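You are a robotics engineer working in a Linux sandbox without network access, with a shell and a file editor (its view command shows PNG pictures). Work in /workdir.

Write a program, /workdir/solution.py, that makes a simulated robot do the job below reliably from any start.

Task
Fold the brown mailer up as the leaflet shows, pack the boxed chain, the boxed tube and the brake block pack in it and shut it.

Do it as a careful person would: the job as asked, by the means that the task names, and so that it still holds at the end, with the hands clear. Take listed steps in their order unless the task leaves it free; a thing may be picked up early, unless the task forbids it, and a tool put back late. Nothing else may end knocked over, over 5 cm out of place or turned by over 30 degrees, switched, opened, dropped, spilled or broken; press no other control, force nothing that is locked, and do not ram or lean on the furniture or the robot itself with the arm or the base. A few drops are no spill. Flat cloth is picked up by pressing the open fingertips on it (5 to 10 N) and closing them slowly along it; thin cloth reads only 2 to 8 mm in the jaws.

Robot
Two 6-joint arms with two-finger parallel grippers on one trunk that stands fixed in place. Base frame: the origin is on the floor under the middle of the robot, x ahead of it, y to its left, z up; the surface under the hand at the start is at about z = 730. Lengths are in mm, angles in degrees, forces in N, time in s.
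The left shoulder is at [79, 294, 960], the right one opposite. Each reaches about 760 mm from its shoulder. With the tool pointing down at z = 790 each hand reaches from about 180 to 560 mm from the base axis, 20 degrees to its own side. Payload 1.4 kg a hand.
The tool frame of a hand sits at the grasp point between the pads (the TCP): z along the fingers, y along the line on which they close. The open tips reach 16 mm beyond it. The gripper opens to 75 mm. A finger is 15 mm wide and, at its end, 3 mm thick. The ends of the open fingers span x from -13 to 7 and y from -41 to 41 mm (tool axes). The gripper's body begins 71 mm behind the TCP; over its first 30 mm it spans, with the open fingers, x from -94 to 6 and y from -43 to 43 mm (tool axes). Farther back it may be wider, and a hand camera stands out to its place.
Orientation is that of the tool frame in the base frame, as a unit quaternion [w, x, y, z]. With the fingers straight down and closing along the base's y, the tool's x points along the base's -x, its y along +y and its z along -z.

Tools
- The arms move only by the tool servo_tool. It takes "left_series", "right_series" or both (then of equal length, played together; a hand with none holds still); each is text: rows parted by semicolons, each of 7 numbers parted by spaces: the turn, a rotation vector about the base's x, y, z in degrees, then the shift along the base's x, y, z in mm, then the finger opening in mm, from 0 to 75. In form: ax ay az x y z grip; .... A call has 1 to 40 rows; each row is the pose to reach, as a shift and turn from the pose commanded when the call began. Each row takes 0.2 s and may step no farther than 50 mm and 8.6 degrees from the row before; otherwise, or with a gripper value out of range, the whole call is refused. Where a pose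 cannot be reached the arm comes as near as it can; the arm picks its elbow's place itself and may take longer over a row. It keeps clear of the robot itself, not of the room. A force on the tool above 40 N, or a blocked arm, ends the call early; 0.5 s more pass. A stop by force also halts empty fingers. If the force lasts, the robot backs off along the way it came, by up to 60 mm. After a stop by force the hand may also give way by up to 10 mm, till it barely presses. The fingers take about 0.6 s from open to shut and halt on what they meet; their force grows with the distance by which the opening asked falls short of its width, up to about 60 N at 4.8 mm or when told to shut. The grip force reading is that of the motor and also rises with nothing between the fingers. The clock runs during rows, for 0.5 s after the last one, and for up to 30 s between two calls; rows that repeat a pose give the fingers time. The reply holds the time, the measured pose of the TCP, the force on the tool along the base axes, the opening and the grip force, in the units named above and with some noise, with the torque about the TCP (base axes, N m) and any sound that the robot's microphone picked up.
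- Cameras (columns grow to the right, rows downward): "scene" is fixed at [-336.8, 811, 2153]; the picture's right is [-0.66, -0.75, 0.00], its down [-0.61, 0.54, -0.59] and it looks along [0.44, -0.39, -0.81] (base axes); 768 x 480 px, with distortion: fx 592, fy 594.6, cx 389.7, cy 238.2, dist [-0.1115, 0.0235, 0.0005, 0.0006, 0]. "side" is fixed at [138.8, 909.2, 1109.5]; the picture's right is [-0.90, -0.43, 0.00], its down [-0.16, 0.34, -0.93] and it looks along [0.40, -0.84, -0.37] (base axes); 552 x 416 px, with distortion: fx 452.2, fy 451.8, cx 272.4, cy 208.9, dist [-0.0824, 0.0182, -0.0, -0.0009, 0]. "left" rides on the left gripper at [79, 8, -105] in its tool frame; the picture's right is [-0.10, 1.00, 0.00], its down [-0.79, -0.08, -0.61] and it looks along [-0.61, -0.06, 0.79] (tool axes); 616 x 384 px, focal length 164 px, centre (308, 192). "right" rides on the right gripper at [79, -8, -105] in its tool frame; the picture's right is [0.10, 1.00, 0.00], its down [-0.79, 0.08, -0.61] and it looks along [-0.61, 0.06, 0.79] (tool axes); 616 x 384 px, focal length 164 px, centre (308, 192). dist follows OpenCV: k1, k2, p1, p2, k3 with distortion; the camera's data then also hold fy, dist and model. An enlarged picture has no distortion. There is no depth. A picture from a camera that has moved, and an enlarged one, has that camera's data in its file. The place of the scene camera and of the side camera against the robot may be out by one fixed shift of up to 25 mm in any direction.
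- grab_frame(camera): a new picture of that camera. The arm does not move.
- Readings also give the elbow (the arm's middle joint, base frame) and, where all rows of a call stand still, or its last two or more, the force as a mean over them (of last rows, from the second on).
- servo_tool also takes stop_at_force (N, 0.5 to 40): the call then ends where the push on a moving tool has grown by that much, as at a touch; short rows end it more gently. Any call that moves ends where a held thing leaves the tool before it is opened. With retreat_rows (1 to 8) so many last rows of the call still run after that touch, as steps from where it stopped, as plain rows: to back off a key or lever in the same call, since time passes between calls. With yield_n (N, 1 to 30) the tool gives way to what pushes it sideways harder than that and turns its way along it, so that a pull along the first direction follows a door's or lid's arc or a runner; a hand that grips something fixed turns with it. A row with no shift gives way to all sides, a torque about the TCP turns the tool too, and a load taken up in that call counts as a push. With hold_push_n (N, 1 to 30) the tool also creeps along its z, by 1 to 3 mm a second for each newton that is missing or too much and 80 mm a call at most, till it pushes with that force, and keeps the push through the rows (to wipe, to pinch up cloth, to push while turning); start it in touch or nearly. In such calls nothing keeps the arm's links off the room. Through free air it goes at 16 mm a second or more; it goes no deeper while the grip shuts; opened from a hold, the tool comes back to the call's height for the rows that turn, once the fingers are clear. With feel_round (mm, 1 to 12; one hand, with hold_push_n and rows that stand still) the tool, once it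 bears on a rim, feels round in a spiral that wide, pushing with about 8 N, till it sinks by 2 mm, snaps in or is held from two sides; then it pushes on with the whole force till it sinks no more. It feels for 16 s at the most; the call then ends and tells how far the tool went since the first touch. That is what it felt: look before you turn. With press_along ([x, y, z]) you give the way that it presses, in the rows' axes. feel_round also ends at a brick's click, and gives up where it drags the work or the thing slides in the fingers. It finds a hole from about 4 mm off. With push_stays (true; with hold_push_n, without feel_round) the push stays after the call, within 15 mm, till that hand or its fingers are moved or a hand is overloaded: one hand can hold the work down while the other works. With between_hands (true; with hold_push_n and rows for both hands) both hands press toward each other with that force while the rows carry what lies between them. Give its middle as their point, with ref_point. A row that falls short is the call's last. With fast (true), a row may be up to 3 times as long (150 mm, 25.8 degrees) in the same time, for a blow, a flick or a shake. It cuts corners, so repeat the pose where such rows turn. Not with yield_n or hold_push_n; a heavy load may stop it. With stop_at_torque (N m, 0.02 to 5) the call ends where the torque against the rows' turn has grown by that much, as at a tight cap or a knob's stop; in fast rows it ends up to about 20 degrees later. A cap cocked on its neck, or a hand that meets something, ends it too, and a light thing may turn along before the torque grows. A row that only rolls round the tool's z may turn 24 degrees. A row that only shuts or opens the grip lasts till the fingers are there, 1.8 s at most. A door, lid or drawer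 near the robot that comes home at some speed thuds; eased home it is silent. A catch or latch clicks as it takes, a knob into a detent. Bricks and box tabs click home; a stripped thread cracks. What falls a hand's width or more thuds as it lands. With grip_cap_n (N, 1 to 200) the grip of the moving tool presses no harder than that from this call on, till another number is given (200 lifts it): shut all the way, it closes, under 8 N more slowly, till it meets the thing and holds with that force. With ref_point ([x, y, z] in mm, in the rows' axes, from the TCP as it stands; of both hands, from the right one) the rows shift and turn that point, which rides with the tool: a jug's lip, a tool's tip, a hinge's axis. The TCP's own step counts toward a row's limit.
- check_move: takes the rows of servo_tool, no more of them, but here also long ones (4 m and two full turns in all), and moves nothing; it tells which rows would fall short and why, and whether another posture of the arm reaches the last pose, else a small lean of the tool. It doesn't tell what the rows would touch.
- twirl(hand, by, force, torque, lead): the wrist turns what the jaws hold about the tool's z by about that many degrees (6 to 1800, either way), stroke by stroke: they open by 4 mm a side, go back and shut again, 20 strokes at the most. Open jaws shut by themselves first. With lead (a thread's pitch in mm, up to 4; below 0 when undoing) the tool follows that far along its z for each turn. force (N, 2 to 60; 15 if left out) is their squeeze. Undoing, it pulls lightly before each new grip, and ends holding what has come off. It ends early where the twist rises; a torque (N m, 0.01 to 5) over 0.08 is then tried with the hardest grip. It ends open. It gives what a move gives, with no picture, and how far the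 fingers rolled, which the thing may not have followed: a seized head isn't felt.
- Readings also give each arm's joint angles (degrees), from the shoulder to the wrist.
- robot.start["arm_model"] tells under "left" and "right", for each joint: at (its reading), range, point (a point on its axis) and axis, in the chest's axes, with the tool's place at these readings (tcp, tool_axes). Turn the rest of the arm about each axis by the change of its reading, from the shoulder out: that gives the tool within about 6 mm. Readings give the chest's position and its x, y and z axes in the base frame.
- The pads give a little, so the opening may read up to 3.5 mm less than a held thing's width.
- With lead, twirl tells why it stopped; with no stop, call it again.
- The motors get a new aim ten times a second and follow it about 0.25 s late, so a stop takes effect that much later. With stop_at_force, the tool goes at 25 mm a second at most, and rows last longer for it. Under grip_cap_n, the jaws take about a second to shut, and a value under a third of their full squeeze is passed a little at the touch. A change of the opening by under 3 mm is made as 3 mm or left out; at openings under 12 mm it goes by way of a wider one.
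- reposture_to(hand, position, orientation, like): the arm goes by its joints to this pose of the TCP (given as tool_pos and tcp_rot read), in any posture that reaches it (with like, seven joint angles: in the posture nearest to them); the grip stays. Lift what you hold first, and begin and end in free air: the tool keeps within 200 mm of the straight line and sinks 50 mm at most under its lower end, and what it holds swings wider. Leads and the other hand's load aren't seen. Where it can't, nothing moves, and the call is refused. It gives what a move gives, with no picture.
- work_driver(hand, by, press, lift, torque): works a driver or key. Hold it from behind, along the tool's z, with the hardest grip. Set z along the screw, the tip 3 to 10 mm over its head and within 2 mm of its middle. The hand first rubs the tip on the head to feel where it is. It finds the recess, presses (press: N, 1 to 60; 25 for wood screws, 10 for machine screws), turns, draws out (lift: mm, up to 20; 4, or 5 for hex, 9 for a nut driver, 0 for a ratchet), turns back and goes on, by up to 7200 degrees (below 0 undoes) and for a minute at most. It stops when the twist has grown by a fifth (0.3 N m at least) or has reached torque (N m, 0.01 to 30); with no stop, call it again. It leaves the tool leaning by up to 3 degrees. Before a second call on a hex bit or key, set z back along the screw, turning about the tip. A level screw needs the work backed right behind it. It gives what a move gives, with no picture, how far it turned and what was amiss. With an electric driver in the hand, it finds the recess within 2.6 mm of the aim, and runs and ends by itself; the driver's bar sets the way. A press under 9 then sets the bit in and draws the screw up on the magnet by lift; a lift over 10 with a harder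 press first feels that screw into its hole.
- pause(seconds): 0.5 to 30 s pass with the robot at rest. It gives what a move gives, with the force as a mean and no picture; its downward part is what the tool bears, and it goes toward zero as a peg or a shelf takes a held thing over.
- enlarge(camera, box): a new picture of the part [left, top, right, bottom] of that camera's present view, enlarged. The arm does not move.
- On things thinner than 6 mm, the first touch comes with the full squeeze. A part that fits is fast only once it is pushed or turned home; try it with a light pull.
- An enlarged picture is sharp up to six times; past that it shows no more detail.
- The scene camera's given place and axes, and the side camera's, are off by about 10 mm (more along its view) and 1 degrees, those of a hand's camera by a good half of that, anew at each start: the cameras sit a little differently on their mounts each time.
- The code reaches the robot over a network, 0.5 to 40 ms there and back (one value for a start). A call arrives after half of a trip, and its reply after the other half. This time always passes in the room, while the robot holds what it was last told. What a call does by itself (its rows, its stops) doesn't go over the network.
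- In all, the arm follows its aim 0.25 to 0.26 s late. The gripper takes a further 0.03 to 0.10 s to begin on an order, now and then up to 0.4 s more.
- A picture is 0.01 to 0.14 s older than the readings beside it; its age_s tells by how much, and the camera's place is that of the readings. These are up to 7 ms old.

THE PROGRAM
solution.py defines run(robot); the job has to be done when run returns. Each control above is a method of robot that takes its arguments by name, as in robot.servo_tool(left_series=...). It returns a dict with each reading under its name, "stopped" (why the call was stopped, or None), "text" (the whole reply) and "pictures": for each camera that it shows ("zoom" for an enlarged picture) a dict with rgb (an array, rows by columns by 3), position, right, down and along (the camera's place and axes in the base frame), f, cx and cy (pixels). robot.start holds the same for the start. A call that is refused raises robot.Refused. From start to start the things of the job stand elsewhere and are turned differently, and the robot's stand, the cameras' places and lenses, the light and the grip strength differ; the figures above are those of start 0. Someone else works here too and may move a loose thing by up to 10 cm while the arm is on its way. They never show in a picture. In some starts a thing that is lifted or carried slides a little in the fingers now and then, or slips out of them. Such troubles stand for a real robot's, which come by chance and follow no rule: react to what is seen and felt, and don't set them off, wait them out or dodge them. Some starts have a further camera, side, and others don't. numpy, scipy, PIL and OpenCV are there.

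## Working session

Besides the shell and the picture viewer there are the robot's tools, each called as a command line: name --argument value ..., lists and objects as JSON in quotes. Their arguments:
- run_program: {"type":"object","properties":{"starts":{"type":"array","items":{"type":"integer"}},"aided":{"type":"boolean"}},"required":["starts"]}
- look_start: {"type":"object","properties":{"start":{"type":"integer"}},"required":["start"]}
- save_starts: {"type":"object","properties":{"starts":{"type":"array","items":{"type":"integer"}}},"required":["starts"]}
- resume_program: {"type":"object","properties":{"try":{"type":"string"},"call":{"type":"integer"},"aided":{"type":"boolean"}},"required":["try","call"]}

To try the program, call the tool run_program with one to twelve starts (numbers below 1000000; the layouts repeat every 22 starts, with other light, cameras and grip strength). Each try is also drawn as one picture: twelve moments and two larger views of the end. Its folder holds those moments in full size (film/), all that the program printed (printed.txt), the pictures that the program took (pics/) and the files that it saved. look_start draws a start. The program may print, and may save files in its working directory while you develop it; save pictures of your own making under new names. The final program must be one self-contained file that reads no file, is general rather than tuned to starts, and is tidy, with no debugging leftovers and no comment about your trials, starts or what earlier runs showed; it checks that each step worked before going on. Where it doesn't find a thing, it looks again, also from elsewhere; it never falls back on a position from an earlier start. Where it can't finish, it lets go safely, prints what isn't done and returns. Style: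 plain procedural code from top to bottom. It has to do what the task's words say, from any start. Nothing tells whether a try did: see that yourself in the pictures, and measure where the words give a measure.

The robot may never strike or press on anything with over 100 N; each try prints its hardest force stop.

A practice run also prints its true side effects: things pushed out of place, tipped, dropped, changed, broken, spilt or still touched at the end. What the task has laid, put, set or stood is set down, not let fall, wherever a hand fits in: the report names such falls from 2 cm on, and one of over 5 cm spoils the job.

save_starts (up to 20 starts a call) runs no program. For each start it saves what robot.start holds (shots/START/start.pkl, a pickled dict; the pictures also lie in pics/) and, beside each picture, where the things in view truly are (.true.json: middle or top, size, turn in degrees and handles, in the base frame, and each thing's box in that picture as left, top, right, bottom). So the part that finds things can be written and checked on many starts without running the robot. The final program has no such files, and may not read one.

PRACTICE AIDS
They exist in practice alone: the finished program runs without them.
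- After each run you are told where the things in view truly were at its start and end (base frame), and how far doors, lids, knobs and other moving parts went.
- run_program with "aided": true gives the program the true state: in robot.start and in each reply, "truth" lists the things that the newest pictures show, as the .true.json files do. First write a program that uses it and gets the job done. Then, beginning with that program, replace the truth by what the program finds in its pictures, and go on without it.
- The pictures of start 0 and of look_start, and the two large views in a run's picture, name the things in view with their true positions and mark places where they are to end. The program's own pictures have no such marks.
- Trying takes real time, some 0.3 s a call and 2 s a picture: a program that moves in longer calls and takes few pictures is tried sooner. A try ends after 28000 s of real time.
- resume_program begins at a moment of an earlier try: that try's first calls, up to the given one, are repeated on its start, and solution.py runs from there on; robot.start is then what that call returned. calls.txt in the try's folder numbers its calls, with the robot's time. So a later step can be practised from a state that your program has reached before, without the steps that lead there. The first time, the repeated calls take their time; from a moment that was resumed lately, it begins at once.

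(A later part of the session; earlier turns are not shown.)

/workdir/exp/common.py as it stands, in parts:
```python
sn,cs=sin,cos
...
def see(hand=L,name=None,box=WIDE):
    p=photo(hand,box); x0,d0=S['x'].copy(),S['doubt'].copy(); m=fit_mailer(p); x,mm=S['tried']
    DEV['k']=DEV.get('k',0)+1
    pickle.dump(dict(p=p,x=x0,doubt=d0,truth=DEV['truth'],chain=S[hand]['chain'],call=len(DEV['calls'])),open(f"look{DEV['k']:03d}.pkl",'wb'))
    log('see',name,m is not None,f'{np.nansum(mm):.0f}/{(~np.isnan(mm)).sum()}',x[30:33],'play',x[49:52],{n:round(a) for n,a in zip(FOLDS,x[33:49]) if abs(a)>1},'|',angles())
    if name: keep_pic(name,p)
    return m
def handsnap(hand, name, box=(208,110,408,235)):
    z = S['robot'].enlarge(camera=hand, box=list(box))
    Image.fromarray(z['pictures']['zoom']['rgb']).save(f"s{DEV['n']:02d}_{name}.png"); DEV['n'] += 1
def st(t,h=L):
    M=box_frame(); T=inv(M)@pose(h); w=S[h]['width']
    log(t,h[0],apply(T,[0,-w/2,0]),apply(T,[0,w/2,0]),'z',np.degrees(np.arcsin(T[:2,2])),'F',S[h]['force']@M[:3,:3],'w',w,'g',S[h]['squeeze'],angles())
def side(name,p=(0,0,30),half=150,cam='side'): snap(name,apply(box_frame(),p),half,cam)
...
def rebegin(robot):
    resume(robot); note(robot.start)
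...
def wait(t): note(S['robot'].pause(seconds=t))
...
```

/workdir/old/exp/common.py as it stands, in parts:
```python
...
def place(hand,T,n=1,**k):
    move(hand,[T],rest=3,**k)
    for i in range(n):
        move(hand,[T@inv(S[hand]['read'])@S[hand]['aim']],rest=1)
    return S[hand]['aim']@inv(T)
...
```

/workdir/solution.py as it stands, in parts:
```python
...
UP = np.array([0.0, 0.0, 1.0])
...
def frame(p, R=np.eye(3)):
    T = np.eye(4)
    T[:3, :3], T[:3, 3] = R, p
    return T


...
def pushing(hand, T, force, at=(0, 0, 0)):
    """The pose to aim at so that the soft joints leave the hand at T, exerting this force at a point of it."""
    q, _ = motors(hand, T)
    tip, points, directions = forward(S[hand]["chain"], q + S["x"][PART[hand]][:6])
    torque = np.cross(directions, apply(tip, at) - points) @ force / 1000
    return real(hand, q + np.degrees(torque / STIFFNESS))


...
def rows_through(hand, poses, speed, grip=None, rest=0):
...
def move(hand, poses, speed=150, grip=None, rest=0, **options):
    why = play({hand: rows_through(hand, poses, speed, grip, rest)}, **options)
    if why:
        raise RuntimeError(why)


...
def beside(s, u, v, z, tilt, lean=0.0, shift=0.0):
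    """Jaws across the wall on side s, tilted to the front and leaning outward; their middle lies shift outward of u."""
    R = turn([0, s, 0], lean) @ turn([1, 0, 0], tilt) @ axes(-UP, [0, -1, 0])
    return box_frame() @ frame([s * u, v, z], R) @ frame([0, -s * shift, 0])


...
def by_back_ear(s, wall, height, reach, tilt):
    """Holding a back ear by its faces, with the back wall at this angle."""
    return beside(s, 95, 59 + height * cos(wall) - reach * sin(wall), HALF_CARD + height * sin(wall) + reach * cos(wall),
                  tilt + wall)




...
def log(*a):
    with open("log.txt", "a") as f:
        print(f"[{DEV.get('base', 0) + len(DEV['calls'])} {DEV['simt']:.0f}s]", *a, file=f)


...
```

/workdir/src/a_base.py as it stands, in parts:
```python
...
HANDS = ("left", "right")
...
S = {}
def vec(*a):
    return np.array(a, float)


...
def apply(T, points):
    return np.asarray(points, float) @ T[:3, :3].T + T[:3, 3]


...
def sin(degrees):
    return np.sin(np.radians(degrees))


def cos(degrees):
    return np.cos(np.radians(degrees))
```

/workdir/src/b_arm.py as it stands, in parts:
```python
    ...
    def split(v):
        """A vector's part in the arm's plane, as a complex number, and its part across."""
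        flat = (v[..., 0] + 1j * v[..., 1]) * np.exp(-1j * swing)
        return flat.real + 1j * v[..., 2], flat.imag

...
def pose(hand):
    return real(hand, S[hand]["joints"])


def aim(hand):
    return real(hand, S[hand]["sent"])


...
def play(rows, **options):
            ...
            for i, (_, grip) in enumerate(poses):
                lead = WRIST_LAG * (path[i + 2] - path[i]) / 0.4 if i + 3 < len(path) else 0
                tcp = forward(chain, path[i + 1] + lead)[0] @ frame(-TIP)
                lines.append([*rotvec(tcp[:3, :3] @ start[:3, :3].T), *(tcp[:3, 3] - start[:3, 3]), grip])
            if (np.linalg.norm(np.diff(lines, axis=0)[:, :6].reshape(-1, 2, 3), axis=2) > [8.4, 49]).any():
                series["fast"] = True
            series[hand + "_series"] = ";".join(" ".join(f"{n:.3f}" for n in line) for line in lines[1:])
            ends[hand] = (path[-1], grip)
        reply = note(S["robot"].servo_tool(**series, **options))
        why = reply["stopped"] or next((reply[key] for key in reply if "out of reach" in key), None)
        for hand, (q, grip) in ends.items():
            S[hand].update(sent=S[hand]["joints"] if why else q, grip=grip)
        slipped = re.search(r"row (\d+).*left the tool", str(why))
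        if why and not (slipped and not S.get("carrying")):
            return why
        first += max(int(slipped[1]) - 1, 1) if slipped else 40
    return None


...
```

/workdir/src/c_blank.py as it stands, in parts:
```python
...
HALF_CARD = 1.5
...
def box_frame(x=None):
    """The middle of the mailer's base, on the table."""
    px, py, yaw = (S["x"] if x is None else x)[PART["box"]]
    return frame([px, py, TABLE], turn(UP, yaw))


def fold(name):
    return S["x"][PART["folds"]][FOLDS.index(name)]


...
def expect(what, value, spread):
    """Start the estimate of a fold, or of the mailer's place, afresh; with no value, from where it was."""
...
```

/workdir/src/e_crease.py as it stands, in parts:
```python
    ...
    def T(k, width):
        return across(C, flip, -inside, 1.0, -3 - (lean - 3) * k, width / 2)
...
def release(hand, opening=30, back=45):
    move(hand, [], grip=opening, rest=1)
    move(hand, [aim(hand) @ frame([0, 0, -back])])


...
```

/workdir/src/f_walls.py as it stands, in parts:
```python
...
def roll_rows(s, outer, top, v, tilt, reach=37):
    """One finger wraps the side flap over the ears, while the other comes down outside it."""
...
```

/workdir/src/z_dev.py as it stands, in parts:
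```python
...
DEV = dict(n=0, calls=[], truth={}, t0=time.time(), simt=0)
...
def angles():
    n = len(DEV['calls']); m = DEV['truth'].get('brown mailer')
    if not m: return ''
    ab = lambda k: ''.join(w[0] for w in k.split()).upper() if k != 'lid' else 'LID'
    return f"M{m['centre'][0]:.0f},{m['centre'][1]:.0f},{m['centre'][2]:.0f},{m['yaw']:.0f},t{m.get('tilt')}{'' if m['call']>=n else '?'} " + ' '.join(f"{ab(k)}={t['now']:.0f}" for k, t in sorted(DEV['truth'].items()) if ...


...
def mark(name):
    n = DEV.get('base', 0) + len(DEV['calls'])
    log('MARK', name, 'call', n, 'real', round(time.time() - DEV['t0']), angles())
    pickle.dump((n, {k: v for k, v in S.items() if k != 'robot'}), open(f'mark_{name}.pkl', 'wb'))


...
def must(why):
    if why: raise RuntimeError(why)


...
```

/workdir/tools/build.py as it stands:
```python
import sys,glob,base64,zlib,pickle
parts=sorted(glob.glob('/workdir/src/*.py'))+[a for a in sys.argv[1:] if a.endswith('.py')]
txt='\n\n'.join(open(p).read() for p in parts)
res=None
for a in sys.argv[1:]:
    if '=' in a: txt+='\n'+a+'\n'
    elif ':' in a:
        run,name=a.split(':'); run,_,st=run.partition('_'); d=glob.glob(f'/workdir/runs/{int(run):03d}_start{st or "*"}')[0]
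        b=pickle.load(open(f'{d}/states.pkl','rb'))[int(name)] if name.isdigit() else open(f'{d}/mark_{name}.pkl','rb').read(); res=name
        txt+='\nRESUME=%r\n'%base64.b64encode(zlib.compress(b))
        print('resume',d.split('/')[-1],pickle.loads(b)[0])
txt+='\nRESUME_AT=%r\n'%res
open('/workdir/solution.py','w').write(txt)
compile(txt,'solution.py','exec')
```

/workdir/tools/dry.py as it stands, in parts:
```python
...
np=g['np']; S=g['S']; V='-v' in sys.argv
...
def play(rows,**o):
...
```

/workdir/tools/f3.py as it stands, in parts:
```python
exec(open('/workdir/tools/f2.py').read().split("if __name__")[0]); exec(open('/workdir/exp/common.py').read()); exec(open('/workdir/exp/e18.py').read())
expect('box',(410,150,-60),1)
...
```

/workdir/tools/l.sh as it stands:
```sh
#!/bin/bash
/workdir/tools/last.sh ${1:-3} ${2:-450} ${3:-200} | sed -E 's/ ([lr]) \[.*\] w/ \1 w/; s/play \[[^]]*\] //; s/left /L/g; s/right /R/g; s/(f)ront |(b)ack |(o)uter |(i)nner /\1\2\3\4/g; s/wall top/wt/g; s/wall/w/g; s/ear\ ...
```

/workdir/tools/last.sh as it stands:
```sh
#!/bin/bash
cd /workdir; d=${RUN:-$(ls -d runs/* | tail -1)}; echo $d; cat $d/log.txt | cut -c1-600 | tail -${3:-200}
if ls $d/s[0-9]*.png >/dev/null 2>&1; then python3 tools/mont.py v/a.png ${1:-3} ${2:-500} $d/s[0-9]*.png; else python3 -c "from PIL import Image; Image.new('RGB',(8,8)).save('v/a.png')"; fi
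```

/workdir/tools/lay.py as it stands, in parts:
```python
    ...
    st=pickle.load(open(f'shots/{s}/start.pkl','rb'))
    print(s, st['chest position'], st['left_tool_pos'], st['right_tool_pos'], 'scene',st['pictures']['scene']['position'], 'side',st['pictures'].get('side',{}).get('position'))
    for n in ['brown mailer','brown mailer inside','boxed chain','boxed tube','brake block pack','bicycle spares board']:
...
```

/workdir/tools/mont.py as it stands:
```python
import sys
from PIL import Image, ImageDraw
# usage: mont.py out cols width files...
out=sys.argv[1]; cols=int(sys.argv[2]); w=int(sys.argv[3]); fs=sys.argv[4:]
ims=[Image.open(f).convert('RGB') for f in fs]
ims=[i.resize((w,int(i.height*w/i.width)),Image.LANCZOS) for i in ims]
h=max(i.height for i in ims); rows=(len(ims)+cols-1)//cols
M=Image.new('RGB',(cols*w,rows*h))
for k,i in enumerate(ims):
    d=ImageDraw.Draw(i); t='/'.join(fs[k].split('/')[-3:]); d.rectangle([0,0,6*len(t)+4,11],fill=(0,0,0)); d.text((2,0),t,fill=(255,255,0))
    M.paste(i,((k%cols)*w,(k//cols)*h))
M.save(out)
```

View /workdir/v/a.png

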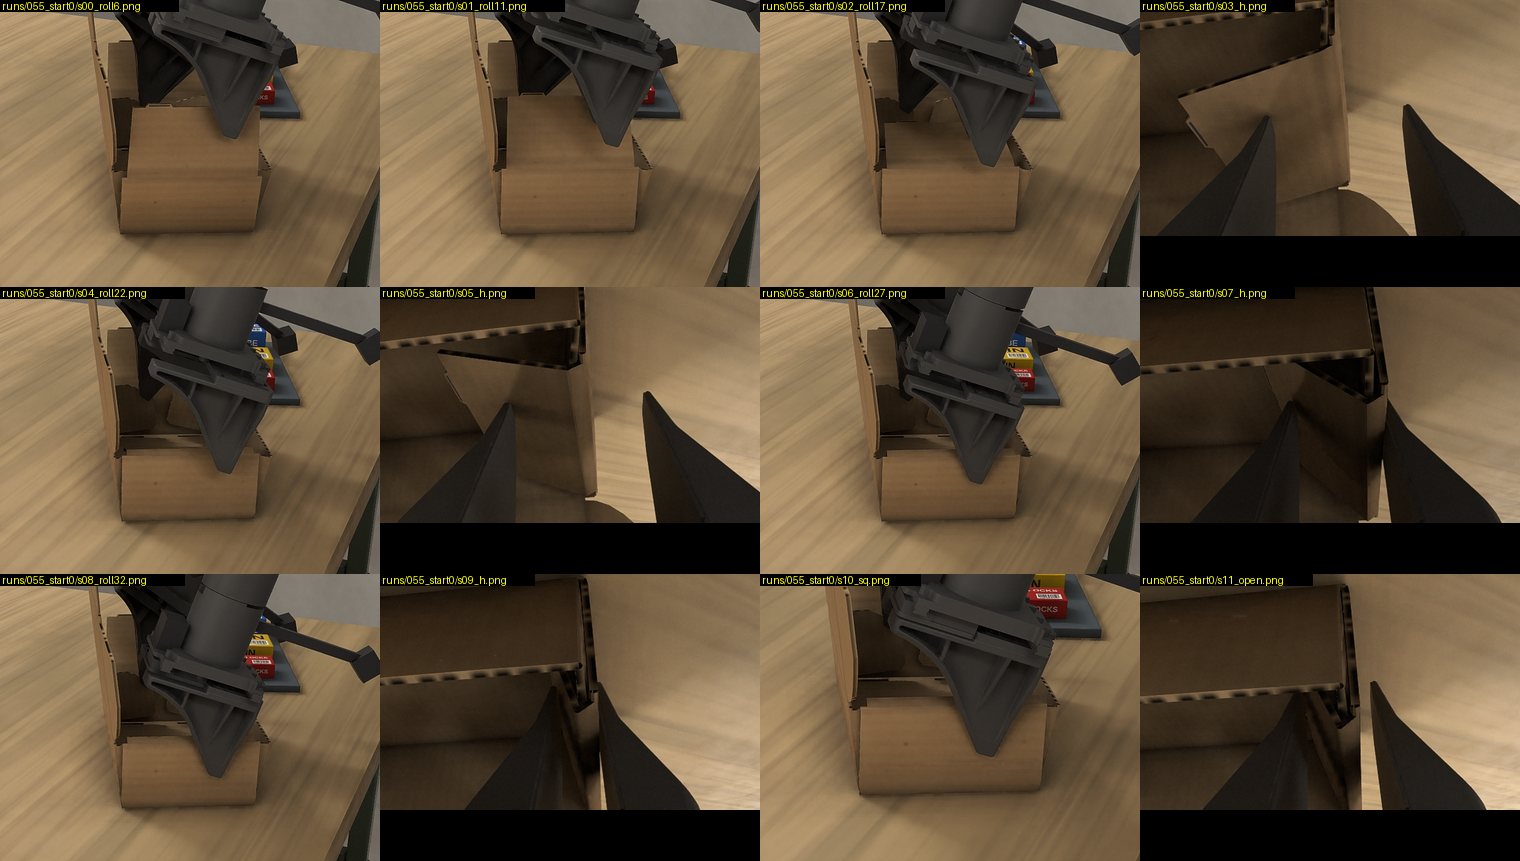

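```bash
cd /workdir
cat > exp/e21.py <<'E'
def main(robot):
    rebegin(robot)
    v,t=-22,18
    move(L,[beside(-1,92,v,36,t)],grip=17,rest=2); st('up')
    H=by_back_ear(1,89,34,43,-43)
    move(R,[pushing(R,frame(-2*UP)@H,-14*UP)],rest=2); st('press',R)
    for w,z0,z1 in ((7,36,26),(4,36,26),(4,36,26)):
        move(L,[beside(-1,95,v,z0,t)],grip=14,rest=2); st('up')
        move(L,[],grip=w,rest=2); st('sq')
        for z in np.linspace(z0,z1,3)[1:]:
            log(play({L:rows_through(L,[beside(-1,95,v,z,t)],10,rest=2)})); st('down')
        side('sq',(-90,0,55),90)
        move(L,[],grip=14,rest=2); st('eased')
    move(L,[],grip=30,rest=3); st('open'); handsnap(L,'open')
E
python3 tools/build.py exp/common.py exp/e21.py 55:rolled; python3 tools/dry.py
```

```text
resume 055_start0 334
dry ok
```

resume_program --try "055_start0" --call 334 --aided true

```text
start 0: the program ran to its end; ended at 760 s after 24 calls; force stops 0; side effects: spares mailer right back ear is still touched; spares mailer left inner is still touched; picture: runs/056_start0/film.png
truly, at the start (base frame, mm): brown mailer middle [407.0, 270.0, 731.0], turned -61.0 degrees; boxed chain middle [454.0, -181.0, 749.0], turned -156.0 degrees; brown mailer inside top [410.0, 272.0, 733.0], turned -61.0 degrees; boxed tube middle [486.0, -257.0, 755.0], turned -159.0 degrees; brake block pack middle [424.0, -111.0, 748.0], turned -157.0 degrees; brown mailer front wall middle [329.0, 226.0, 731.0], turned to 0.0 degrees (shut 90.0, open 0.0); brown mailer right front ear middle [389.0, 121.0, 731.0], turned to -0.0 degrees (shut 90.0, open 0.0); bicycle spares board middle [455.0, -183.0, 734.0], turned -157.0 degrees; brown mailer right outer wall middle [470.0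, 157.0, 731.0], turned to -0.0 degrees (shut 90.0, open 0.0); brown mailer left front ear middle [271.0, 333.0, 731.0], turned to -0.0 degrees (shut 90.0, open 0.0); brown mailer right wall top middle [486.0, 127.0, 731.0], turned to 0.0 degrees (shut 90.0, open 0.0); brown mailer back wall middle [485.0, 313.0, 731.0], turned to -0.0 degrees (shut 90.0, open 0.0); brown mailer right inner wall middle [502.0, 98.0, 731.0], turned to 0.0 degrees (shut 90.0, open 0.0); brown mailer left outer wall middle [344.0, 382.0, 731.0], turned to -0.0 degrees (shut 90.0, open 0.0); brown mailer right back ear middle [543.0, 207.0, 731.0], turned to 0.0 degrees (shut 90.0, open 0.0); brown mailer left wall top middle [328.0, 412.0, 731.0], turned to 0.0 degrees (shut 90.0, open 0.0)
truly, at the end (base frame, mm): brown mailer middle [416.0, 155.0, 732.0], turned -60.0 degrees; boxed chain middle [454.0, -181.0, 749.0], turned -156.0 degrees; brown mailer inside top [420.0, 157.0, 733.0], turned -60.0 degrees; boxed tube middle [486.0, -257.0, 755.0], turned -159.0 degrees; brake block pack middle [424.0, -111.0, 748.0], turned -157.0 degrees; brown mailer left front ear middle [337.0, 220.0, 764.0], turned to 89.4 degrees (shut 90.0, open 0.0); brown mailer left inner wall middle [375.0, 229.0, 768.0], turned to 110.4 degrees (shut 90.0, open 0.0); brown mailer left outer wall middle [368.0, 241.0, 762.0], turned to 89.4 degrees (shut 90.0, open 0.0); brown mailer left wall top middle [369.0, 239.0, 795.0], turned to 52.0 degrees (shut 90.0, open 0.0); brown mailer right outer wall middle [475.0, 52.0, 754.0], turned to 47.2 degrees (shut 90.0, open 0.0); brown mailer right back ear middle [491.0, 89.0, 760.0], turned to 90.1 degrees (shut 90.0, open 0.0); brown mailer right front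 ear middle [431.0, 53.0, 764.0], turned to 86.0 degrees (shut 90.0, open 0.0); brown mailer right wall top middle [486.0, 32.0, 779.0], turned to 1.1 degrees (shut 90.0, open 0.0); brown mailer left back ear middle [398.0, 254.0, 760.0], turned to 89.8 degrees (shut 90.0, open 0.0); brown mailer right inner wall middle [496.0, 14.0, 805.0], turned to 4.6 degrees (shut 90.0, open 0.0); brown mailer right lid wing middle [520.0, 88.0, 851.0], turned to 1.2 degrees (shut 90.0, open 0.0)
truly, parts that move: brown mailer front wall turns from 90 (shut) to 0 (open) degrees: 0 at the start, 0 to 82.1 on the way, 81.3 at the end; brown mailer right front ear turns from 90 (shut) to 0 (open) degrees: -0 at the start, -0 to 86 on the way, 86 at the end; brown mailer right outer wall turns from 90 (shut) to 0 (open) degrees: -0 at the start, -0 to 47.3 on the way, 47.2 at the end; brown mailer left front ear turns from 90 (shut) to 0 (open) degrees: -0 at the start, -0 to 100.8 on the way, 89.4 at the end; brown mailer right wall top turns from 90 (shut) to 0 (open) degrees: 0 at the start, 0 to 1.1 on the way, 1.1 at the end; brown mailer back wall turns from 90 (shut) to 0 (open) degrees: -0 at the start, -0 to 91.9 on the way, 82.1 at the end; brown mailer right inner wall turns from 90 (shut) to 0 (open) degrees: 0 at the start, 0 to 4.6 on the way, 4.6 at the end; brown mailer left outer wall turns from 90 (shut) to 0 (open) degrees: -0 at the start, -0 to 92.4 on the way, 89.4 at the end
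```

```bash
cd /workdir; tools/last.sh 4 380 40 | cut -c1-200 | grep -v None
```

```text
runs/056_start0
[335 725s] up l [-82.6 -20.7  33.6] [-97.9 -20.7  33.5] z [ 0.3 18.3] F [-0.7  1.6 -3.8] w 15.3 g 15.3 M416,153,732,-61,t0 FW=80 LBE=90 LFE=90 LIW=116 LOW=90 LWT=52 RBE=90 RFE=86 RIW=5 ROW=47
[336 726s] press r [95.3 16.6 34.9] [93.3 16.6 34.9] z [-0.2 45.8] F [-2.2  6.6  4.4] w 2.0 g 60.3 M419,155,732,-60,t1 FW=81 LBE=90 LFE=90 LIW=119 LOW=90 LWT=49 RBE=91 RFE=86 RIW=5 ROW=47
[337 727s] STOPPED stopped in row 3 (left hand): the held thing left the tool; the commanded pose is now the measured one
[338 728s] up l [-84.8 -18.7  35.4] [-98.1 -18.8  35.2] z [ 0.5 18.7] F [ 1.5  1.  -6.1] w 13.3 g 3.6 M418,155,733,-60,t1 FW=81 LBE=90 LFE=90 LIW=121 LOW=90 LWT=50 RBE=91 RFE=86 RIW=5 ROW=47
[339 729s] sq l [-89.2 -19.4  35.9] [-97.7 -19.4  35.8] z [ 0.1 18.6] F [-0.2  0.5 -0.3] w 8.5 g 35.6 M418,155,733,-60,t1 FW=81 LBE=90 LFE=90 LIW=123 LOW=90 LWT=55 RBE=91 RFE=86 RIW=5 ROW=47
[340 730s] down l [-90.7 -18.8  33.5] [-98.9 -18.9  33.5] z [-0.1 18.5] F [2.4 0.5 6.8] w 8.2 g 34.6 M418,155,732,-60,t1 FW=82 LBE=90 LFE=90 LIW=122 LOW=90 LWT=58 RBE=90 RFE=86 RIW=5 ROW=47
[341 732s] down l [-89.8 -19.7  31.9] [-98.1 -19.7  31.9] z [-0.2 18.6] F [-4.9 -5.6 23.6] w 8.3 g 34.8 M417,154,732,-61,t0 FW=82 LBE=90 LFE=90 LIW=121 LOW=90 LWT=59 RBE=90 RFE=86 RIW=5 ROW=47
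[344 735s] eased l [-85.1 -19.   28. ] [-99.4 -19.   27.9] z [ 0.5 18.8] F [-2.9 -2.1  2.4] w 14.3 g 0.5 M418,154,731,-61,t0 FW=82 LBE=90 LFE=90 LIW=118 LOW=90 LWT=55 RBE=90 RFE=86 RIW=5 ROW=47
[345 736s] up l [-85.8 -20.3  35.5] [-100.2  -20.4   35.4] z [ 0.4 18.5] F [ 0.6 -0.7 -5.6] w 14.4 g 1.4 M417,156,733,-60,t1 FW=82 LBE=90 LFE=90 LIW=117 LOW=90 LWT=54 RBE=90 RFE=86 RIW=5 ROW=47
[346 742s] sq l [-91.2 -20.4  35.2] [-99.7 -20.5  35.2] z [-0.2 18.3] F [ 1.3  1.2 -4.9] w 8.5 g 21.9 M416,156,733,-60,t1 FW=82 LBE=90 LFE=90 LIW=121 LOW=90 LWT=59 RBE=90 RFE=86 RIW=5 ROW=47
[347 743s] down l [-91.8 -21.1  32.6] [-100.3  -21.1   32.6] z [-0.1 18.3] F [2.  0.5 2.9] w 8.5 g 22.1 M416,156,732,-60,t0 FW=82 LBE=90 LFE=90 LIW=120 LOW=90 LWT=59 RBE=90 RFE=86 RIW=5 ROW=47
[348 744s] down l [-91.8 -21.2  30.3] [-100.3  -21.2   30.3] z [-0.1 18.4] F [ 0.1 -1.4 19.1] w 8.5 g 21.8 M416,155,732,-60,t0 FW=82 LBE=90 LFE=90 LIW=120 LOW=90 LWT=60 RBE=90 RFE=86 RIW=5 ROW=47
[350 747s] eased l [-87.  -20.1  27.2] [-100.7  -20.2   27.1] z [ 0.4 18.4] F [-1.8 -2.   3.3] w 13.7 g 0.6 M416,155,731,-60,t0 FW=82 LBE=90 LFE=90 LIW=117 LOW=90 LWT=56 RBE=90 RFE=86 RIW=5 ROW=47
[351 748s] up l [-87.3 -21.8  34.7] [-101.1  -21.8   34.7] z [ 0.2 18.2] F [-0.6 -0.7 -3.9] w 13.8 g 1.1 M415,157,734,-60,t1 FW=82 LBE=90 LFE=90 LIW=117 LOW=90 LWT=55 RBE=90 RFE=86 RIW=5 ROW=47
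[352 754s] sq l [-93.1 -22.4  34.9] [-101.6  -22.4   35. ] z [-0.5 18.3] F [-0.2  0.6 -0.1] w 8.5 g 29.3 M414,158,734,-60,t1 FW=82 LBE=90 LFE=90 LIW=121 LOW=90 LWT=58 RBE=90 RFE=86 RIW=5 ROW=47
[353 755s] down l [-93.  -21.7  32.4] [-101.5  -21.7   32.5] z [-0.7 18.2] F [-1.1 -0.5  2.9] w 8.5 g 29.3 M415,158,733,-60,t1 FW=82 LBE=90 LFE=90 LIW=120 LOW=90 LWT=59 RBE=90 RFE=86 RIW=5 ROW=47
[354 757s] down l [-91.6 -21.4  28.7] [-100.1  -21.4   28.8] z [-0.4 18. ] F [ 0.7  1.2 11.9] w 8.5 g 29.9 M416,156,732,-61,t0 FW=82 LBE=90 LFE=90 LIW=120 LOW=90 LWT=60 RBE=90 RFE=86 RIW=5 ROW=47
[356 759s] eased l [-86.3 -21.6  27.5] [-100.   -21.6   27.3] z [ 0.5 18.4] F [-1.6 -1.4  2.9] w 13.7 g 1.2 M416,155,732,-60,t0 FW=82 LBE=90 LFE=90 LIW=117 LOW=90 LWT=56 RBE=90 RFE=86 RIW=5 ROW=47
[357 760s] open l [-78.5 -22.   27.2] [-108.1  -22.    26.9] z [ 0.5 18.5] F [2.2 2.2 0.5] w 29.6 g 0.5 M416,155,732,-60,t0 FW=81 LBE=90 LFE=89 LIW=110 LOW=89 LWT=52 RBE=90 RFE=86 RIW=5 ROW=47
[358 760s] real time 123.46183800697327
```

```bash
cd /workdir; cat >> src/f_walls.py <<'E'


def by_front_ear(s, wall, height, reach, tilt):
    return beside(s, 95, -59 - height * cos(wall) + reach * sin(wall), HALF_CARD + height * sin(wall) + reach * cos(wall),
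                  tilt + 90 - wall)
E
python3 - <<'E'
p='/workdir/exp/common.py'; t=open(p).read()
t=t.replace("""    log(t,h[0],apply(T,[0,-w/2,0]),apply(T,[0,w/2,0]),'z',np.degrees(np.arcsin(T[:2,2])),'F',S[h]['force']@M[:3,:3],'w',w,'g',S[h]['squeeze'],angles())""",
"""    I=lambda a:','.join(str(round(x)) for x in a); now=angles().split(); old=DEV.setdefault('said',{}); new=[a for a in now if old.get(a.split('=')[0] if '=' in a else 'M')!=a]; old.update({(a.split('=')[0] if '=' in a else 'M'):a for a in now})
    log(t,h[0],'@'+I(T[:3,3]),'z'+I(np.degrees(np.arcsin(T[:2,2]))),'F'+I(S[h]['force']@M[:3,:3]),f"w{w} g{S[h]['squeeze']:.0f}",*new)""")
open(p,'w').write(t)
E
cat > exp/e22.py <<'E'
def main(robot):
    rebegin(robot)
    v,t=-22,18
    move(L,[beside(-1,95,v,31,t)],grip=0,grip_cap_n=12,rest=3); st('clamp')
    release(R,20,25); st('rel',R); side('a',(0,0,55),130); st('')
    expect('box',None,[3,3,2]); expect('back wall',90,4); expect('front wall',None,4); expect('left outer wall',90,2); expect('left wall top',60,5); expect('left inner wall',120,5); see(R)
    a=fold('front wall'); place(R,[by_front_ear(1,a,32,38,22)]); move(R,[],grip=0,rest=1); st('took',R)
    H=by_front_ear(1,91,32,38,22); move(R,[pushing(R,H,-18*UP)],speed=30,rest=3); st('FW',R); side('b',(0,0,55),130); st('')
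    move(R,[],grip=20,rest=1); place(R,[beside(1,95,8,10,30)]); move(R,[],grip=0,rest=1); st('both',R)
    move(R,[pushing(R,pose(R),-12*UP)],rest=2); st('press',R); side('c',(0,0,55),130); st(''); mark('both')
    rows=roll_rows(-1,49,8,v,t)
    must(play({L:rows[:19:-1]},grip_cap_n=200)); st('back')
    for i,j in ((20,24),(24,27),(27,30),(30,32)):
        must(play({L:[r for r in rows[i:j]]+[rows[j-1]]})); st(f'roll{j}')
    handsnap(L,'h')
    for w in (13,9,4):
        move(L,[beside(-1,95,v,28,t)],grip=w,rest=3); st('squeezed')
    move(L,[],grip=30,rest=3); st('open'); handsnap(L,'open')
E
python3 tools/build.py exp/common.py exp/e22.py 56:339; python3 tools/dry.py
```

```text
resume 056_start0 339
dry ok
```

resume_program --try "056_start0" --call 339 --aided true

```text
start 0: the program ran to its end; ended at 752 s after 21 calls; force stops 1, the hardest at 45 N; side effects: spares mailer right front ear is still touched; spares mailer left side is still touched; spares mailer left inner is still touched; picture: runs/057_start0/film.png
truly, at the start (base frame, mm): brown mailer middle [407.0, 270.0, 731.0], turned -61.0 degrees; boxed chain middle [454.0, -181.0, 749.0], turned -156.0 degrees; brown mailer inside top [410.0, 272.0, 733.0], turned -61.0 degrees; boxed tube middle [486.0, -257.0, 755.0], turned -159.0 degrees; brake block pack middle [424.0, -111.0, 748.0], turned -157.0 degrees; brown mailer front wall middle [329.0, 226.0, 731.0], turned to 0.0 degrees (shut 90.0, open 0.0); brown mailer right front ear middle [389.0, 121.0, 731.0], turned to -0.0 degrees (shut 90.0, open 0.0); bicycle spares board middle [455.0, -183.0, 734.0], turned -157.0 degrees; brown mailer right outer wall middle [470.0, 157.0, 731.0], turned to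 -0.0 degrees (shut 90.0, open 0.0); brown mailer left front ear middle [271.0, 333.0, 731.0], turned to -0.0 degrees (shut 90.0, open 0.0); brown mailer right wall top middle [486.0, 127.0, 731.0], turned to 0.0 degrees (shut 90.0, open 0.0); brown mailer back wall middle [485.0, 313.0, 731.0], turned to -0.0 degrees (shut 90.0, open 0.0); brown mailer right inner wall middle [502.0, 98.0, 731.0], turned to 0.0 degrees (shut 90.0, open 0.0); brown mailer left outer wall middle [344.0, 382.0, 731.0], turned to -0.0 degrees (shut 90.0, open 0.0); brown mailer right back ear middle [543.0, 207.0, 731.0], turned to 0.0 degrees (shut 90.0, open 0.0); brown mailer left wall top middle [328.0, 412.0, 731.0], turned to 0.0 degrees (shut 90.0, open 0.0)
truly, at the end (base frame, mm): brown mailer middle [420.0, 157.0, 735.0], turned -54.0 degrees; boxed chain middle [454.0, -181.0, 749.0], turned -156.0 degrees; brown mailer inside top [423.0, 159.0, 737.0], turned -54.0 degrees; boxed tube middle [486.0, -257.0, 755.0], turned -159.0 degrees; brake block pack middle [424.0, -111.0, 748.0], turned -157.0 degrees; brown mailer left wall top middle [362.0, 236.0, 796.0], turned to 19.6 degrees (shut 90.0, open 0.0); brown mailer left inner wall middle [376.0, 216.0, 780.0], turned to 110.9 degrees (shut 90.0, open 0.0); brown mailer right front ear middle [447.0, 56.0, 772.0], turned to 81.7 degrees (shut 90.0, open 0.0); brown mailer right outer wall middle [490.0, 61.0, 762.0], turned to 45.9 degrees (shut 90.0, open 0.0); brown mailer left front ear middle [334.0, 209.0, 765.0], turned to 96.2 degrees (shut 90.0, open 0.0); brown mailer left outer wall middle [361.0, 236.0, 762.0], turned to 91.2 degrees (shut 90.0, open 0.0); brown mailer right wall top middle [504.0, 43.0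, 787.0], turned to 1.1 degrees (shut 90.0, open 0.0); brown mailer right back ear middle [511.0, 106.0, 775.0], turned to 87.4 degrees (shut 90.0, open 0.0); brown mailer left back ear middle [398.0, 259.0, 768.0], turned to 92.9 degrees (shut 90.0, open 0.0); brown mailer right inner wall middle [516.0, 27.0, 813.0], turned to 4.6 degrees (shut 90.0, open 0.0); brown mailer front wall middle [368.0, 120.0, 765.0], turned to 80.8 degrees (shut 90.0, open 0.0)
truly, parts that move: brown mailer front wall turns from 90 (shut) to 0 (open) degrees: 0 at the start, 0 to 82.6 on the way, 80.8 at the end; brown mailer right front ear turns from 90 (shut) to 0 (open) degrees: -0 at the start, -0 to 90 on the way, 81.7 at the end; brown mailer right outer wall turns from 90 (shut) to 0 (open) degrees: -0 at the start, -0 to 47.2 on the way, 45.9 at the end; brown mailer left front ear turns from 90 (shut) to 0 (open) degrees: -0 at the start, -0 to 98.5 on the way, 96.2 at the end; brown mailer right wall top turns from 90 (shut) to 0 (open) degrees: 0 at the start, 0 to 1.1 on the way, 1.1 at the end; brown mailer back wall turns from 90 (shut) to 0 (open) degrees: -0 at the start, -0 to -0 on the way, -0 at the end; brown mailer right inner wall turns from 90 (shut) to 0 (open) degrees: 0 at the start, 0 to 4.6 on the way, 4.6 at the end; brown mailer left outer wall turns from 90 (shut) to 0 (open) degrees: -0 at the start, -0 to 91.8 on the way, 91.2 at the end
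```

```bash
cd /workdir; tools/l.sh 5 300 40
```

```text
runs/057_start0
[340 730s] clamp l @-94,-20,33 z0,19 F-3,-4,8 w8.2 g34 M418,155,732,-60,t1 LBE=90 LFE=90 LIW=122 LOW=90 LWT=57 RBE=91 RFE=86 RIW=5 ROW=47
[342 732s] rel r @93,5,55 z-1,46 F-1,6,-3 w19.9 g0 M417,155,732,-60,t1 LIW=121 LWT=58
[344 732s]  l @-94,-20,33 z0,19 F-2,-2,8 w8.2 g35
[345 732s] see None True 31/48 [413.7 152.2 -60.4] {fw:83, bw:85, lid:3, Lfe:89, Lbe:91, Low:90, Lwt:60, Liw:120, Llid wing:4, Rfe:88, Rbe:93, Row:49, Riw:4} | M417,155,732,-60,t1 LBE=90 LFE=90 LIW=121 LOW=90 LWT=58 RBE=91 RFE=86 RIW=5 ROW=47
[348 736s] took r @97,-36,45 z0,28 F-2,2,0 w2.0 g60 M417,154,732,-60,t0 FW=82 RFE=90
[349 739s] FW r @98,-10,49 z1,24 F3,-4,2 w2.1 g60 M430,162,734,-55,t2 LIW=119 LWT=60 RFE=83
[350 739s]  l @-92,-16,34 z0,20 F-1,3,2 w8.7 g38
[354 744s] both r @97,5,19 z0,31 F-1,3,-1 w2.0 g60 M422,158,732,-59,t0 FW=83 LIW=120 RBE=88 RFE=88 ROW=46
[355 745s] press r @98,8,25 z1,32 F-1,7,-6 w2.0 g60 M426,157,734,-59,t1
[356 745s]  l @-92,-15,34 z1,20 F-2,1,3 w8.5 g36
[356 745s] MARK both call 356 real 50 M426,157,734,-59,t1 FW=83 LBE=90 LFE=90 LIW=120 LOW=90 LWT=60 RBE=88 RFE=88 RIW=5 ROW=46
[357 748s] bl @-86,-21,58 z0,18 F0,1,-3 w59.5 g0 M417,166,736,-50,t3 FW=78 LBE=88 LFE=89 LIW=79 LOW=86 LWT=36 RBE=87 RFE=78
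[358 750s] roll24 l @-88,-21,48 z0,18 F-3,-2,5 w56.6 g0 M417,166,737,-50,t3 LBE=89 LIW=101 LOW=88 LWT=22
[359 751s] roll27 l @-85,-22,43 z0,18 F-4,-2,28 w40.4 g29 M420,163,736,-51,t3 FW=80 LBE=94 LFE=98 LIW=107 LOW=92 LWT=21
[360 752s] STOPPED stopped in row 4 (Lhand):the force on the tool passed its limit at 45 N (the readings are from after the stop); the commanded pose is now the measured one
[360 752s]   File "solution.py", line 926, in main
    must(play({L:[r for r in rows[i:j]]+[rows[j-1]]})); st(froll{j})
  File "solution.py", line 865, in must
    if why:raise RuntimeError(why)
RuntimeError:stopped in row 4 (Lhand):the force on the tool passed its limit at 45 N (the readings are from after the stop); the commanded pose is now the measured one
[360 752s] real time 64.91460514068604
```

```bash
cd /workdir; python3 - <<'E'
p='src/b_arm.py'; t=open(p).read()
t=t.replace('''        for hand, (q, grip) in ends.items():
            S[hand].update(sent=S[hand]["joints"] if why else q, grip=grip)
''','''        for hand, (q, grip) in ends.items():
            S[hand].update(sent=q, grip=grip)
        if why:
            rows = {hand: rows.get(hand, [(aim(hand), S[hand]["grip"])] * count) for hand in HANDS}
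            for hand in HANDS:
                S[hand]["sent"] = S[hand]["joints"]
''')
open(p,'w').write(t)
import pickle
c=pickle.load(open('runs/055_start0/calls.pkl','rb'))
for n,k,r in c:
    if r.get('stopped'): print([x for x in r if x not in('truth',)]); print(r.get('right_force'),r.get('right_tool_pos'))
print([(r.get('right_force')) for n,k,r in c if n=='servo_tool'])
E
cat > exp/e23.py <<'E'
def main(robot):
    rebegin(robot)
    G=lambda a,t: by_back_ear(-1,a,38,35,t)
    wait(4); move(L,[G(a,-17) for a in np.linspace(74,44,7)],rest=1); move(L,[],grip=16,rest=2); st('let go')
    place(L,[G(42,-42)]); move(L,[],grip=0,rest=1); move(L,[G(a,-42) for a in np.linspace(42,84,9)],speed=80,rest=2); st('BW')
    expect('back wall',84,5); expect('box',None,[4,4,3]); H=beside(1,95,2,17,25)
    move(R,[H@frame([0,0,-60])],grip=18,rest=2); see(R); H=beside(1,95,2,17,25); mark('raised')
    place(R,[H]); move(R,[],grip=0,rest=4,grip_cap_n=8); st('both',R); handsnap(R,'both')
    release(L,24,70); st('rel',R)
    for f,z in ((8,3),(14,6),(20,9)):
        move(R,[pushing(R,frame(-z*UP)@H,-f*UP)],speed=40,rest=3); side('p',(0,0,55),130); st(f'press{f}',R)
    expect('back wall',90,4); expect('front wall',88,5); expect('lid',-5,5); expect('box',None,[4,4,3])
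    move(L,[beside(-1,80,-30,125,20)],rest=2); see(L,'l')
    mark('held')
    v,t=-24,22
    rows=roll_rows(-1,fold('left outer wall'),8,v,t); B=box_frame()
    T=rows[0][0]; move(L,[frame(-12*B[:3,0]+45*UP)@T,frame(-12*B[:3,0])@T],grip=0,rest=1); move(L,[T],speed=60)
    for i,j in ((0,6),(6,11),(11,17),(17,22),(22,27),(27,32)):
        must(play({L:[r for r in rows[i:j]]+[rows[j-1]]})); st(f'roll{j}')
    handsnap(L,'h')
    for w in (13,9,4):
        move(L,[beside(-1,95,v,28,t)],grip=w,rest=3); st('squeezed')
    move(L,[],grip=30,rest=3); st('open'); handsnap(L,'open')
E
python3 tools/build.py exp/common.py exp/e23.py 52:raised; python3 tools/dry.py
```

```text
['stopped', 'text', 'time', 'left_tool_pos', 'left_tcp_rot', 'left_force', 'left_torque', 'left_width', 'left_grasp_force', 'left_joint angles', 'left_elbow', 'right_tool_pos', 'right_tcp_rot', 'right_force', 'right_torque', 'right_width', 'right_grasp_force', 'right_joint angles', 'right_elbow', "left joints allow a turn about the tool's z of", 'chest position', 'chest axes', 'stopped in row 6 (left hand)', 'pictures']
[-2.3, -2.0, 7.1] [470.1, 76.7, 792.4]
[[-7.5, -5.7, 21.9], [-6.9, -4.9, 22.6], [-6.5, -4.6, 22.5], [-5.3, -4.9, 21.3], [-5.5, -4.6, 21.3], [-6.2, -4.9, 20.9], [-5.8, -5.5, 20.3], [-5.4, -4.6, 22.2], [-2.3, -2.0, 7.1], [-1.0, -1.3, 4.0], [-1.7, -1.5, 6.2], [-1.4, -0.5, 4.4]]
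resume 052_start0 302
move:16 l m12 q[3, -8, 150, 18, 105, 31] low77 PLATE18 | r m38 q[43, 61, 70, 33, 95, 15] low-22 | GAP204
move:16 l m14 q[6, -6, 148, 19, 106, 34] low77 PLATE24 | r m38 q[43, 61, 70, 33, 95, 15] low-22 | GAP190
:18 l m14 q[6, -6, 148, 19, 106, 34] low77 PLATE24 | r m38 q[43, 61, 70, 33, 95, 15] low-22 | GAP190
dry ok
```

resume_program --try "052_start0" --call 302 --aided true

```text
start 0: the program ran to its end; ended at 747 s after 40 calls; force stops 0; side effects: spares mailer right front ear is still touched; spares mailer left inner is still touched; picture: runs/058_start0/film.png
truly, at the start (base frame, mm): brown mailer middle [407.0, 270.0, 731.0], turned -61.0 degrees; boxed chain middle [454.0, -181.0, 749.0], turned -156.0 degrees; brown mailer inside top [410.0, 272.0, 733.0], turned -61.0 degrees; boxed tube middle [486.0, -257.0, 755.0], turned -159.0 degrees; brake block pack middle [424.0, -111.0, 748.0], turned -157.0 degrees; brown mailer front wall middle [329.0, 226.0, 731.0], turned to 0.0 degrees (shut 90.0, open 0.0); brown mailer right front ear middle [389.0, 121.0, 731.0], turned to -0.0 degrees (shut 90.0, open 0.0); bicycle spares board middle [455.0, -183.0, 734.0], turned -157.0 degrees; brown mailer right outer wall middle [470.0, 157.0, 731.0], turned to -0.0 degrees (shut 90.0, open 0.0); brown mailer left front ear middle [271.0, 333.0, 731.0], turned to -0.0 degrees (shut 90.0, open 0.0); brown mailer right wall top middle [486.0, 127.0, 731.0], turned to 0.0 degrees (shut 90.0, open 0.0); brown mailer back wall middle [485.0, 313.0, 731.0], turned to -0.0 degrees (shut 90.0, open 0.0); brown mailer right inner wall middle [502.0, 98.0, 731.0], turned to 0.0 degrees (shut 90.0, open 0.0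); brown mailer left outer wall middle [344.0, 382.0, 731.0], turned to -0.0 degrees (shut 90.0, open 0.0); brown mailer right back ear middle [543.0, 207.0, 731.0], turned to 0.0 degrees (shut 90.0, open 0.0); brown mailer left wall top middle [328.0, 412.0, 731.0], turned to 0.0 degrees (shut 90.0, open 0.0)
truly, at the end (base frame, mm): brown mailer middle [406.0, 144.0, 731.0], turned -62.0 degrees; boxed chain middle [454.0, -181.0, 749.0], turned -156.0 degrees; brown mailer inside top [410.0, 146.0, 733.0], turned -62.0 degrees; boxed tube middle [486.0, -257.0, 755.0], turned -159.0 degrees; brake block pack middle [424.0, -111.0, 748.0], turned -157.0 degrees; brown mailer left front ear middle [334.0, 213.0, 760.0], turned to 89.7 degrees (shut 90.0, open 0.0); brown mailer right outer wall middle [462.0, 38.0, 754.0], turned to 46.8 degrees (shut 90.0, open 0.0); brown mailer left inner wall middle [366.0, 222.0, 767.0], turned to 118.2 degrees (shut 90.0, open 0.0); brown mailer left outer wall middle [361.0, 231.0, 762.0], turned to 90.2 degrees (shut 90.0, open 0.0); brown mailer right front ear middle [422.0, 45.0, 760.0], turned to 90.6 degrees (shut 90.0, open 0.0); brown mailer left wall top middle [362.0, 228.0, 795.0], turned to 52.2 degrees (shut 90.0, open 0.0); brown mailer right wall top middle [472.0, 17.0, 779.0], turned to 1.0 degrees (shut 90.0, open 0.0); brown mailer right back ear middle [514.0, 94.0, 768.0], turned to 92.8 degrees (shut 90.0, open 0.0); brown mailer right inner wall middle [482.0, -1.0, 805.0], turned to 4.6 degrees (shut 90.0, open 0.0); brown mailer front wall middle [355.0, 117.0, 762.0], turned to 91.6 degrees (shut 90.0, open 0.0); brown mailer left back ear middle [427.0, 261.0, 768.0], turned to 89.9 degrees (shut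 90.0, open 0.0)
truly, parts that move: brown mailer front wall turns from 90 (shut) to 0 (open) degrees: 0 at the start, 0 to 92.3 on the way, 91.6 at the end; brown mailer right front ear turns from 90 (shut) to 0 (open) degrees: -0 at the start, -0 to 90.8 on the way, 90.6 at the end; brown mailer right outer wall turns from 90 (shut) to 0 (open) degrees: -0 at the start, -0 to 47.7 on the way, 46.8 at the end; brown mailer left front ear turns from 90 (shut) to 0 (open) degrees: -0 at the start, -0 to 108.5 on the way, 89.7 at the end; brown mailer right wall top turns from 90 (shut) to 0 (open) degrees: 0 at the start, 0 to 1.1 on the way, 1 at the end; brown mailer back wall turns from 90 (shut) to 0 (open) degrees: -0 at the start, -0 to 73.2 on the way, 33.9 at the end; brown mailer right inner wall turns from 90 (shut) to 0 (open) degrees: 0 at the start, 0 to 4.6 on the way, 4.6 at the end; brown mailer left outer wall turns from 90 (shut) to 0 (open) degrees: -0 at the start, -0 to 91 on the way, 90.2 at the end
```

```bash
cd /workdir; tools/l.sh 4 380 40
```

```text
runs/058_start0
[305 700s] let go l @-94,63,54 z0,27 F-2,-2,2 w16.0 g0 M422,155,763,-59,t32 BW=33 FW=77 LBE=90 LFE=89 LIW=7 LOW=47 RFE=86 RIW=5 ROW=47
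[309 707s] BW l @-93,29,44 z0,42 F1,1,0 w1.7 g60 M414,151,731,-60,t0 BW=43 LBE=91 RBE=93
[311 708s] see None True 40/63 [411.5 148.5 -60.1] {fw:79, bw:89, lid:2, Lfe:89, Lbe:91, Low:48, Lwt:3, Liw:5, Llid wing:4, Rfe:88, Rbe:93, Row:49, Riw:5} | M414,151,731,-60,t0 BW=43 LBE=91 LFE=89 LIW=7 LOW=47 RBE=93 RFE=86 RIW=5 ROW=47
[311 708s] MARK raised call 311 real 45 M414,151,731,-60,t0 BW=43 LBE=91 LFE=89 LIW=7 LOW=47 RBE=93 RFE=86 RIW=5 ROW=47
[314 714s] both r @95,1,16 z0,25 F-1,1,2 w2.0 g34 M414,151,732,-60,t0 RFE=90
[317 716s] rel r @95,1,16 z0,25 F-1,1,2 w2.0 g35
[320 718s] press8 r @95,-3,10 z0,24 F3,-7,7 w2.0 g34 M412,149,731,-61,t0 FW=82
[322 720s] press14 r @96,-11,1 z0,22 F-1,-1,6 w2.0 g34 M407,144,731,-63,t0 FW=92
[324 721s] press20 r @96,-13,-2 z0,22 F-1,2,19 w2.0 g35
[326 723s] see l True 61/83 [404.5 143.5 -62.2] {fw:93, bw:81, lid:-6, Lfe:89, Lbe:91, Low:48, Lwt:3, Liw:5, Llid wing:4, Rfe:88, Rbe:93, Row:49, Riw:5} | M407,144,731,-63,t0 BW=34 FW=92 LFE=89 LIW=7 LOW=47 RBE=93 RFE=90 RIW=5 ROW=47
[326 723s] MARK held call 326 real 75 M407,144,731,-63,t0 BW=34 FW=92 LFE=89 LIW=7 LOW=47 RBE=93 RFE=90 RIW=5 ROW=47
[329 728s] roll6 l @-125,-25,104 z0,22 F-2,1,-1 w2.0 g0 BW=34 LIW=9 LOW=76 LWT=4
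[330 730s] roll11 l @-106,-25,97 z-1,22 F-6,-4,2 w49.7 g0 LFE=90 LIW=18 LOW=90 LWT=16
[331 732s] roll17 l @-94,-25,77 z-1,21 F-4,-1,5 w60.2 g0 LBE=95 LIW=22 LWT=55
[332 734s] roll22 l @-90,-23,57 z0,22 F0,-1,7 w60.3 g0 LBE=94 LFE=108 LIW=63 LOW=91 LWT=50
[333 736s] roll27 l @-79,-21,40 z1,22 F-4,-2,6 w38.5 g1 LBE=93 LFE=107 LIW=87 LWT=46 RFE=91
[334 739s] STOPPED stopped in row 6 (Lhand):the held thing Lthe tool; the commanded pose is now the measured one
[335 739s] roll32 l @-90,-20,28 z0,23 F-2,-1,6 w16.1 g2 LBE=90 LFE=90 LIW=122 LOW=90 LWT=47
[337 741s] squeezed l @-92,-19,28 z0,23 F3,2,-2 w11.3 g8 LIW=123 LWT=52
[338 743s] STOPPED stopped in row 3 (Lhand):the held thing Lthe tool; the commanded pose is now the measured one
[339 744s] squeezed l @-93,-20,28 z0,23 F5,3,-6 w8.1 g60 M406,144,732,-62,t0 LWT=56
[340 745s] squeezed l @-93,-20,28 z0,23 F5,4,0 w8.1 g59 LWT=57
[341 747s] open l @-95,-22,28 z0,22 F2,2,-3 w30.2 g0 M406,144,731,-62,t0 LIW=118 LWT=52
[342 747s] real time 123.16899299621582
```

```bash
cd /workdir
cat > exp/e24.py <<'E'
def sp(outer,wt,iw,reach):
    way=outer+wt+iw
    return vec(98.3,1.5)+61*vec(cs(outer),sn(outer))+6.7*vec(cs(outer+wt),sn(outer+wt))+reach*vec(cs(way),sn(way))+1.5*vec(sn(way),-cs(way))
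def main(robot):
    rebegin(robot)
    v,t=-22,18
    move(R,[pushing(R,frame(-2*UP)@by_back_ear(1,87,34,43,-43),-14*UP)],rest=2); st('press',R)
    K=np.array([(54,19,37,123),(73,17,41,116),(90,17,44,108),(90,40,47,101),(90,60,50,100.5),(90,72,52,100.5),(90,82,54,100.5),(90,88,57,100.5)])
    for a,b in zip(K,K[1:]):
        rows=[]
        for wt,iw,r,o in np.linspace(a,b,5)[1:]:
            u,z=sp(90,wt,iw,r); w=min(o-u,66); rows.append((beside(-1,u,v,z,t,0,w/2),w))
        must(play({L:rows+rows[-1:]})); st(f'roll{b[:2]}')
    handsnap(L,'h'); side('sq',(-90,0,35),90); mark('rolled')
    move(L,[],grip=7,rest=3); st('squeezed')
    move(L,[],grip=30,rest=3); st('open'); handsnap(L,'open')
E
python3 tools/build.py exp/common.py exp/e24.py 55:322; python3 tools/dry.py
```

```text
resume 055_start0 322
dry ok
```

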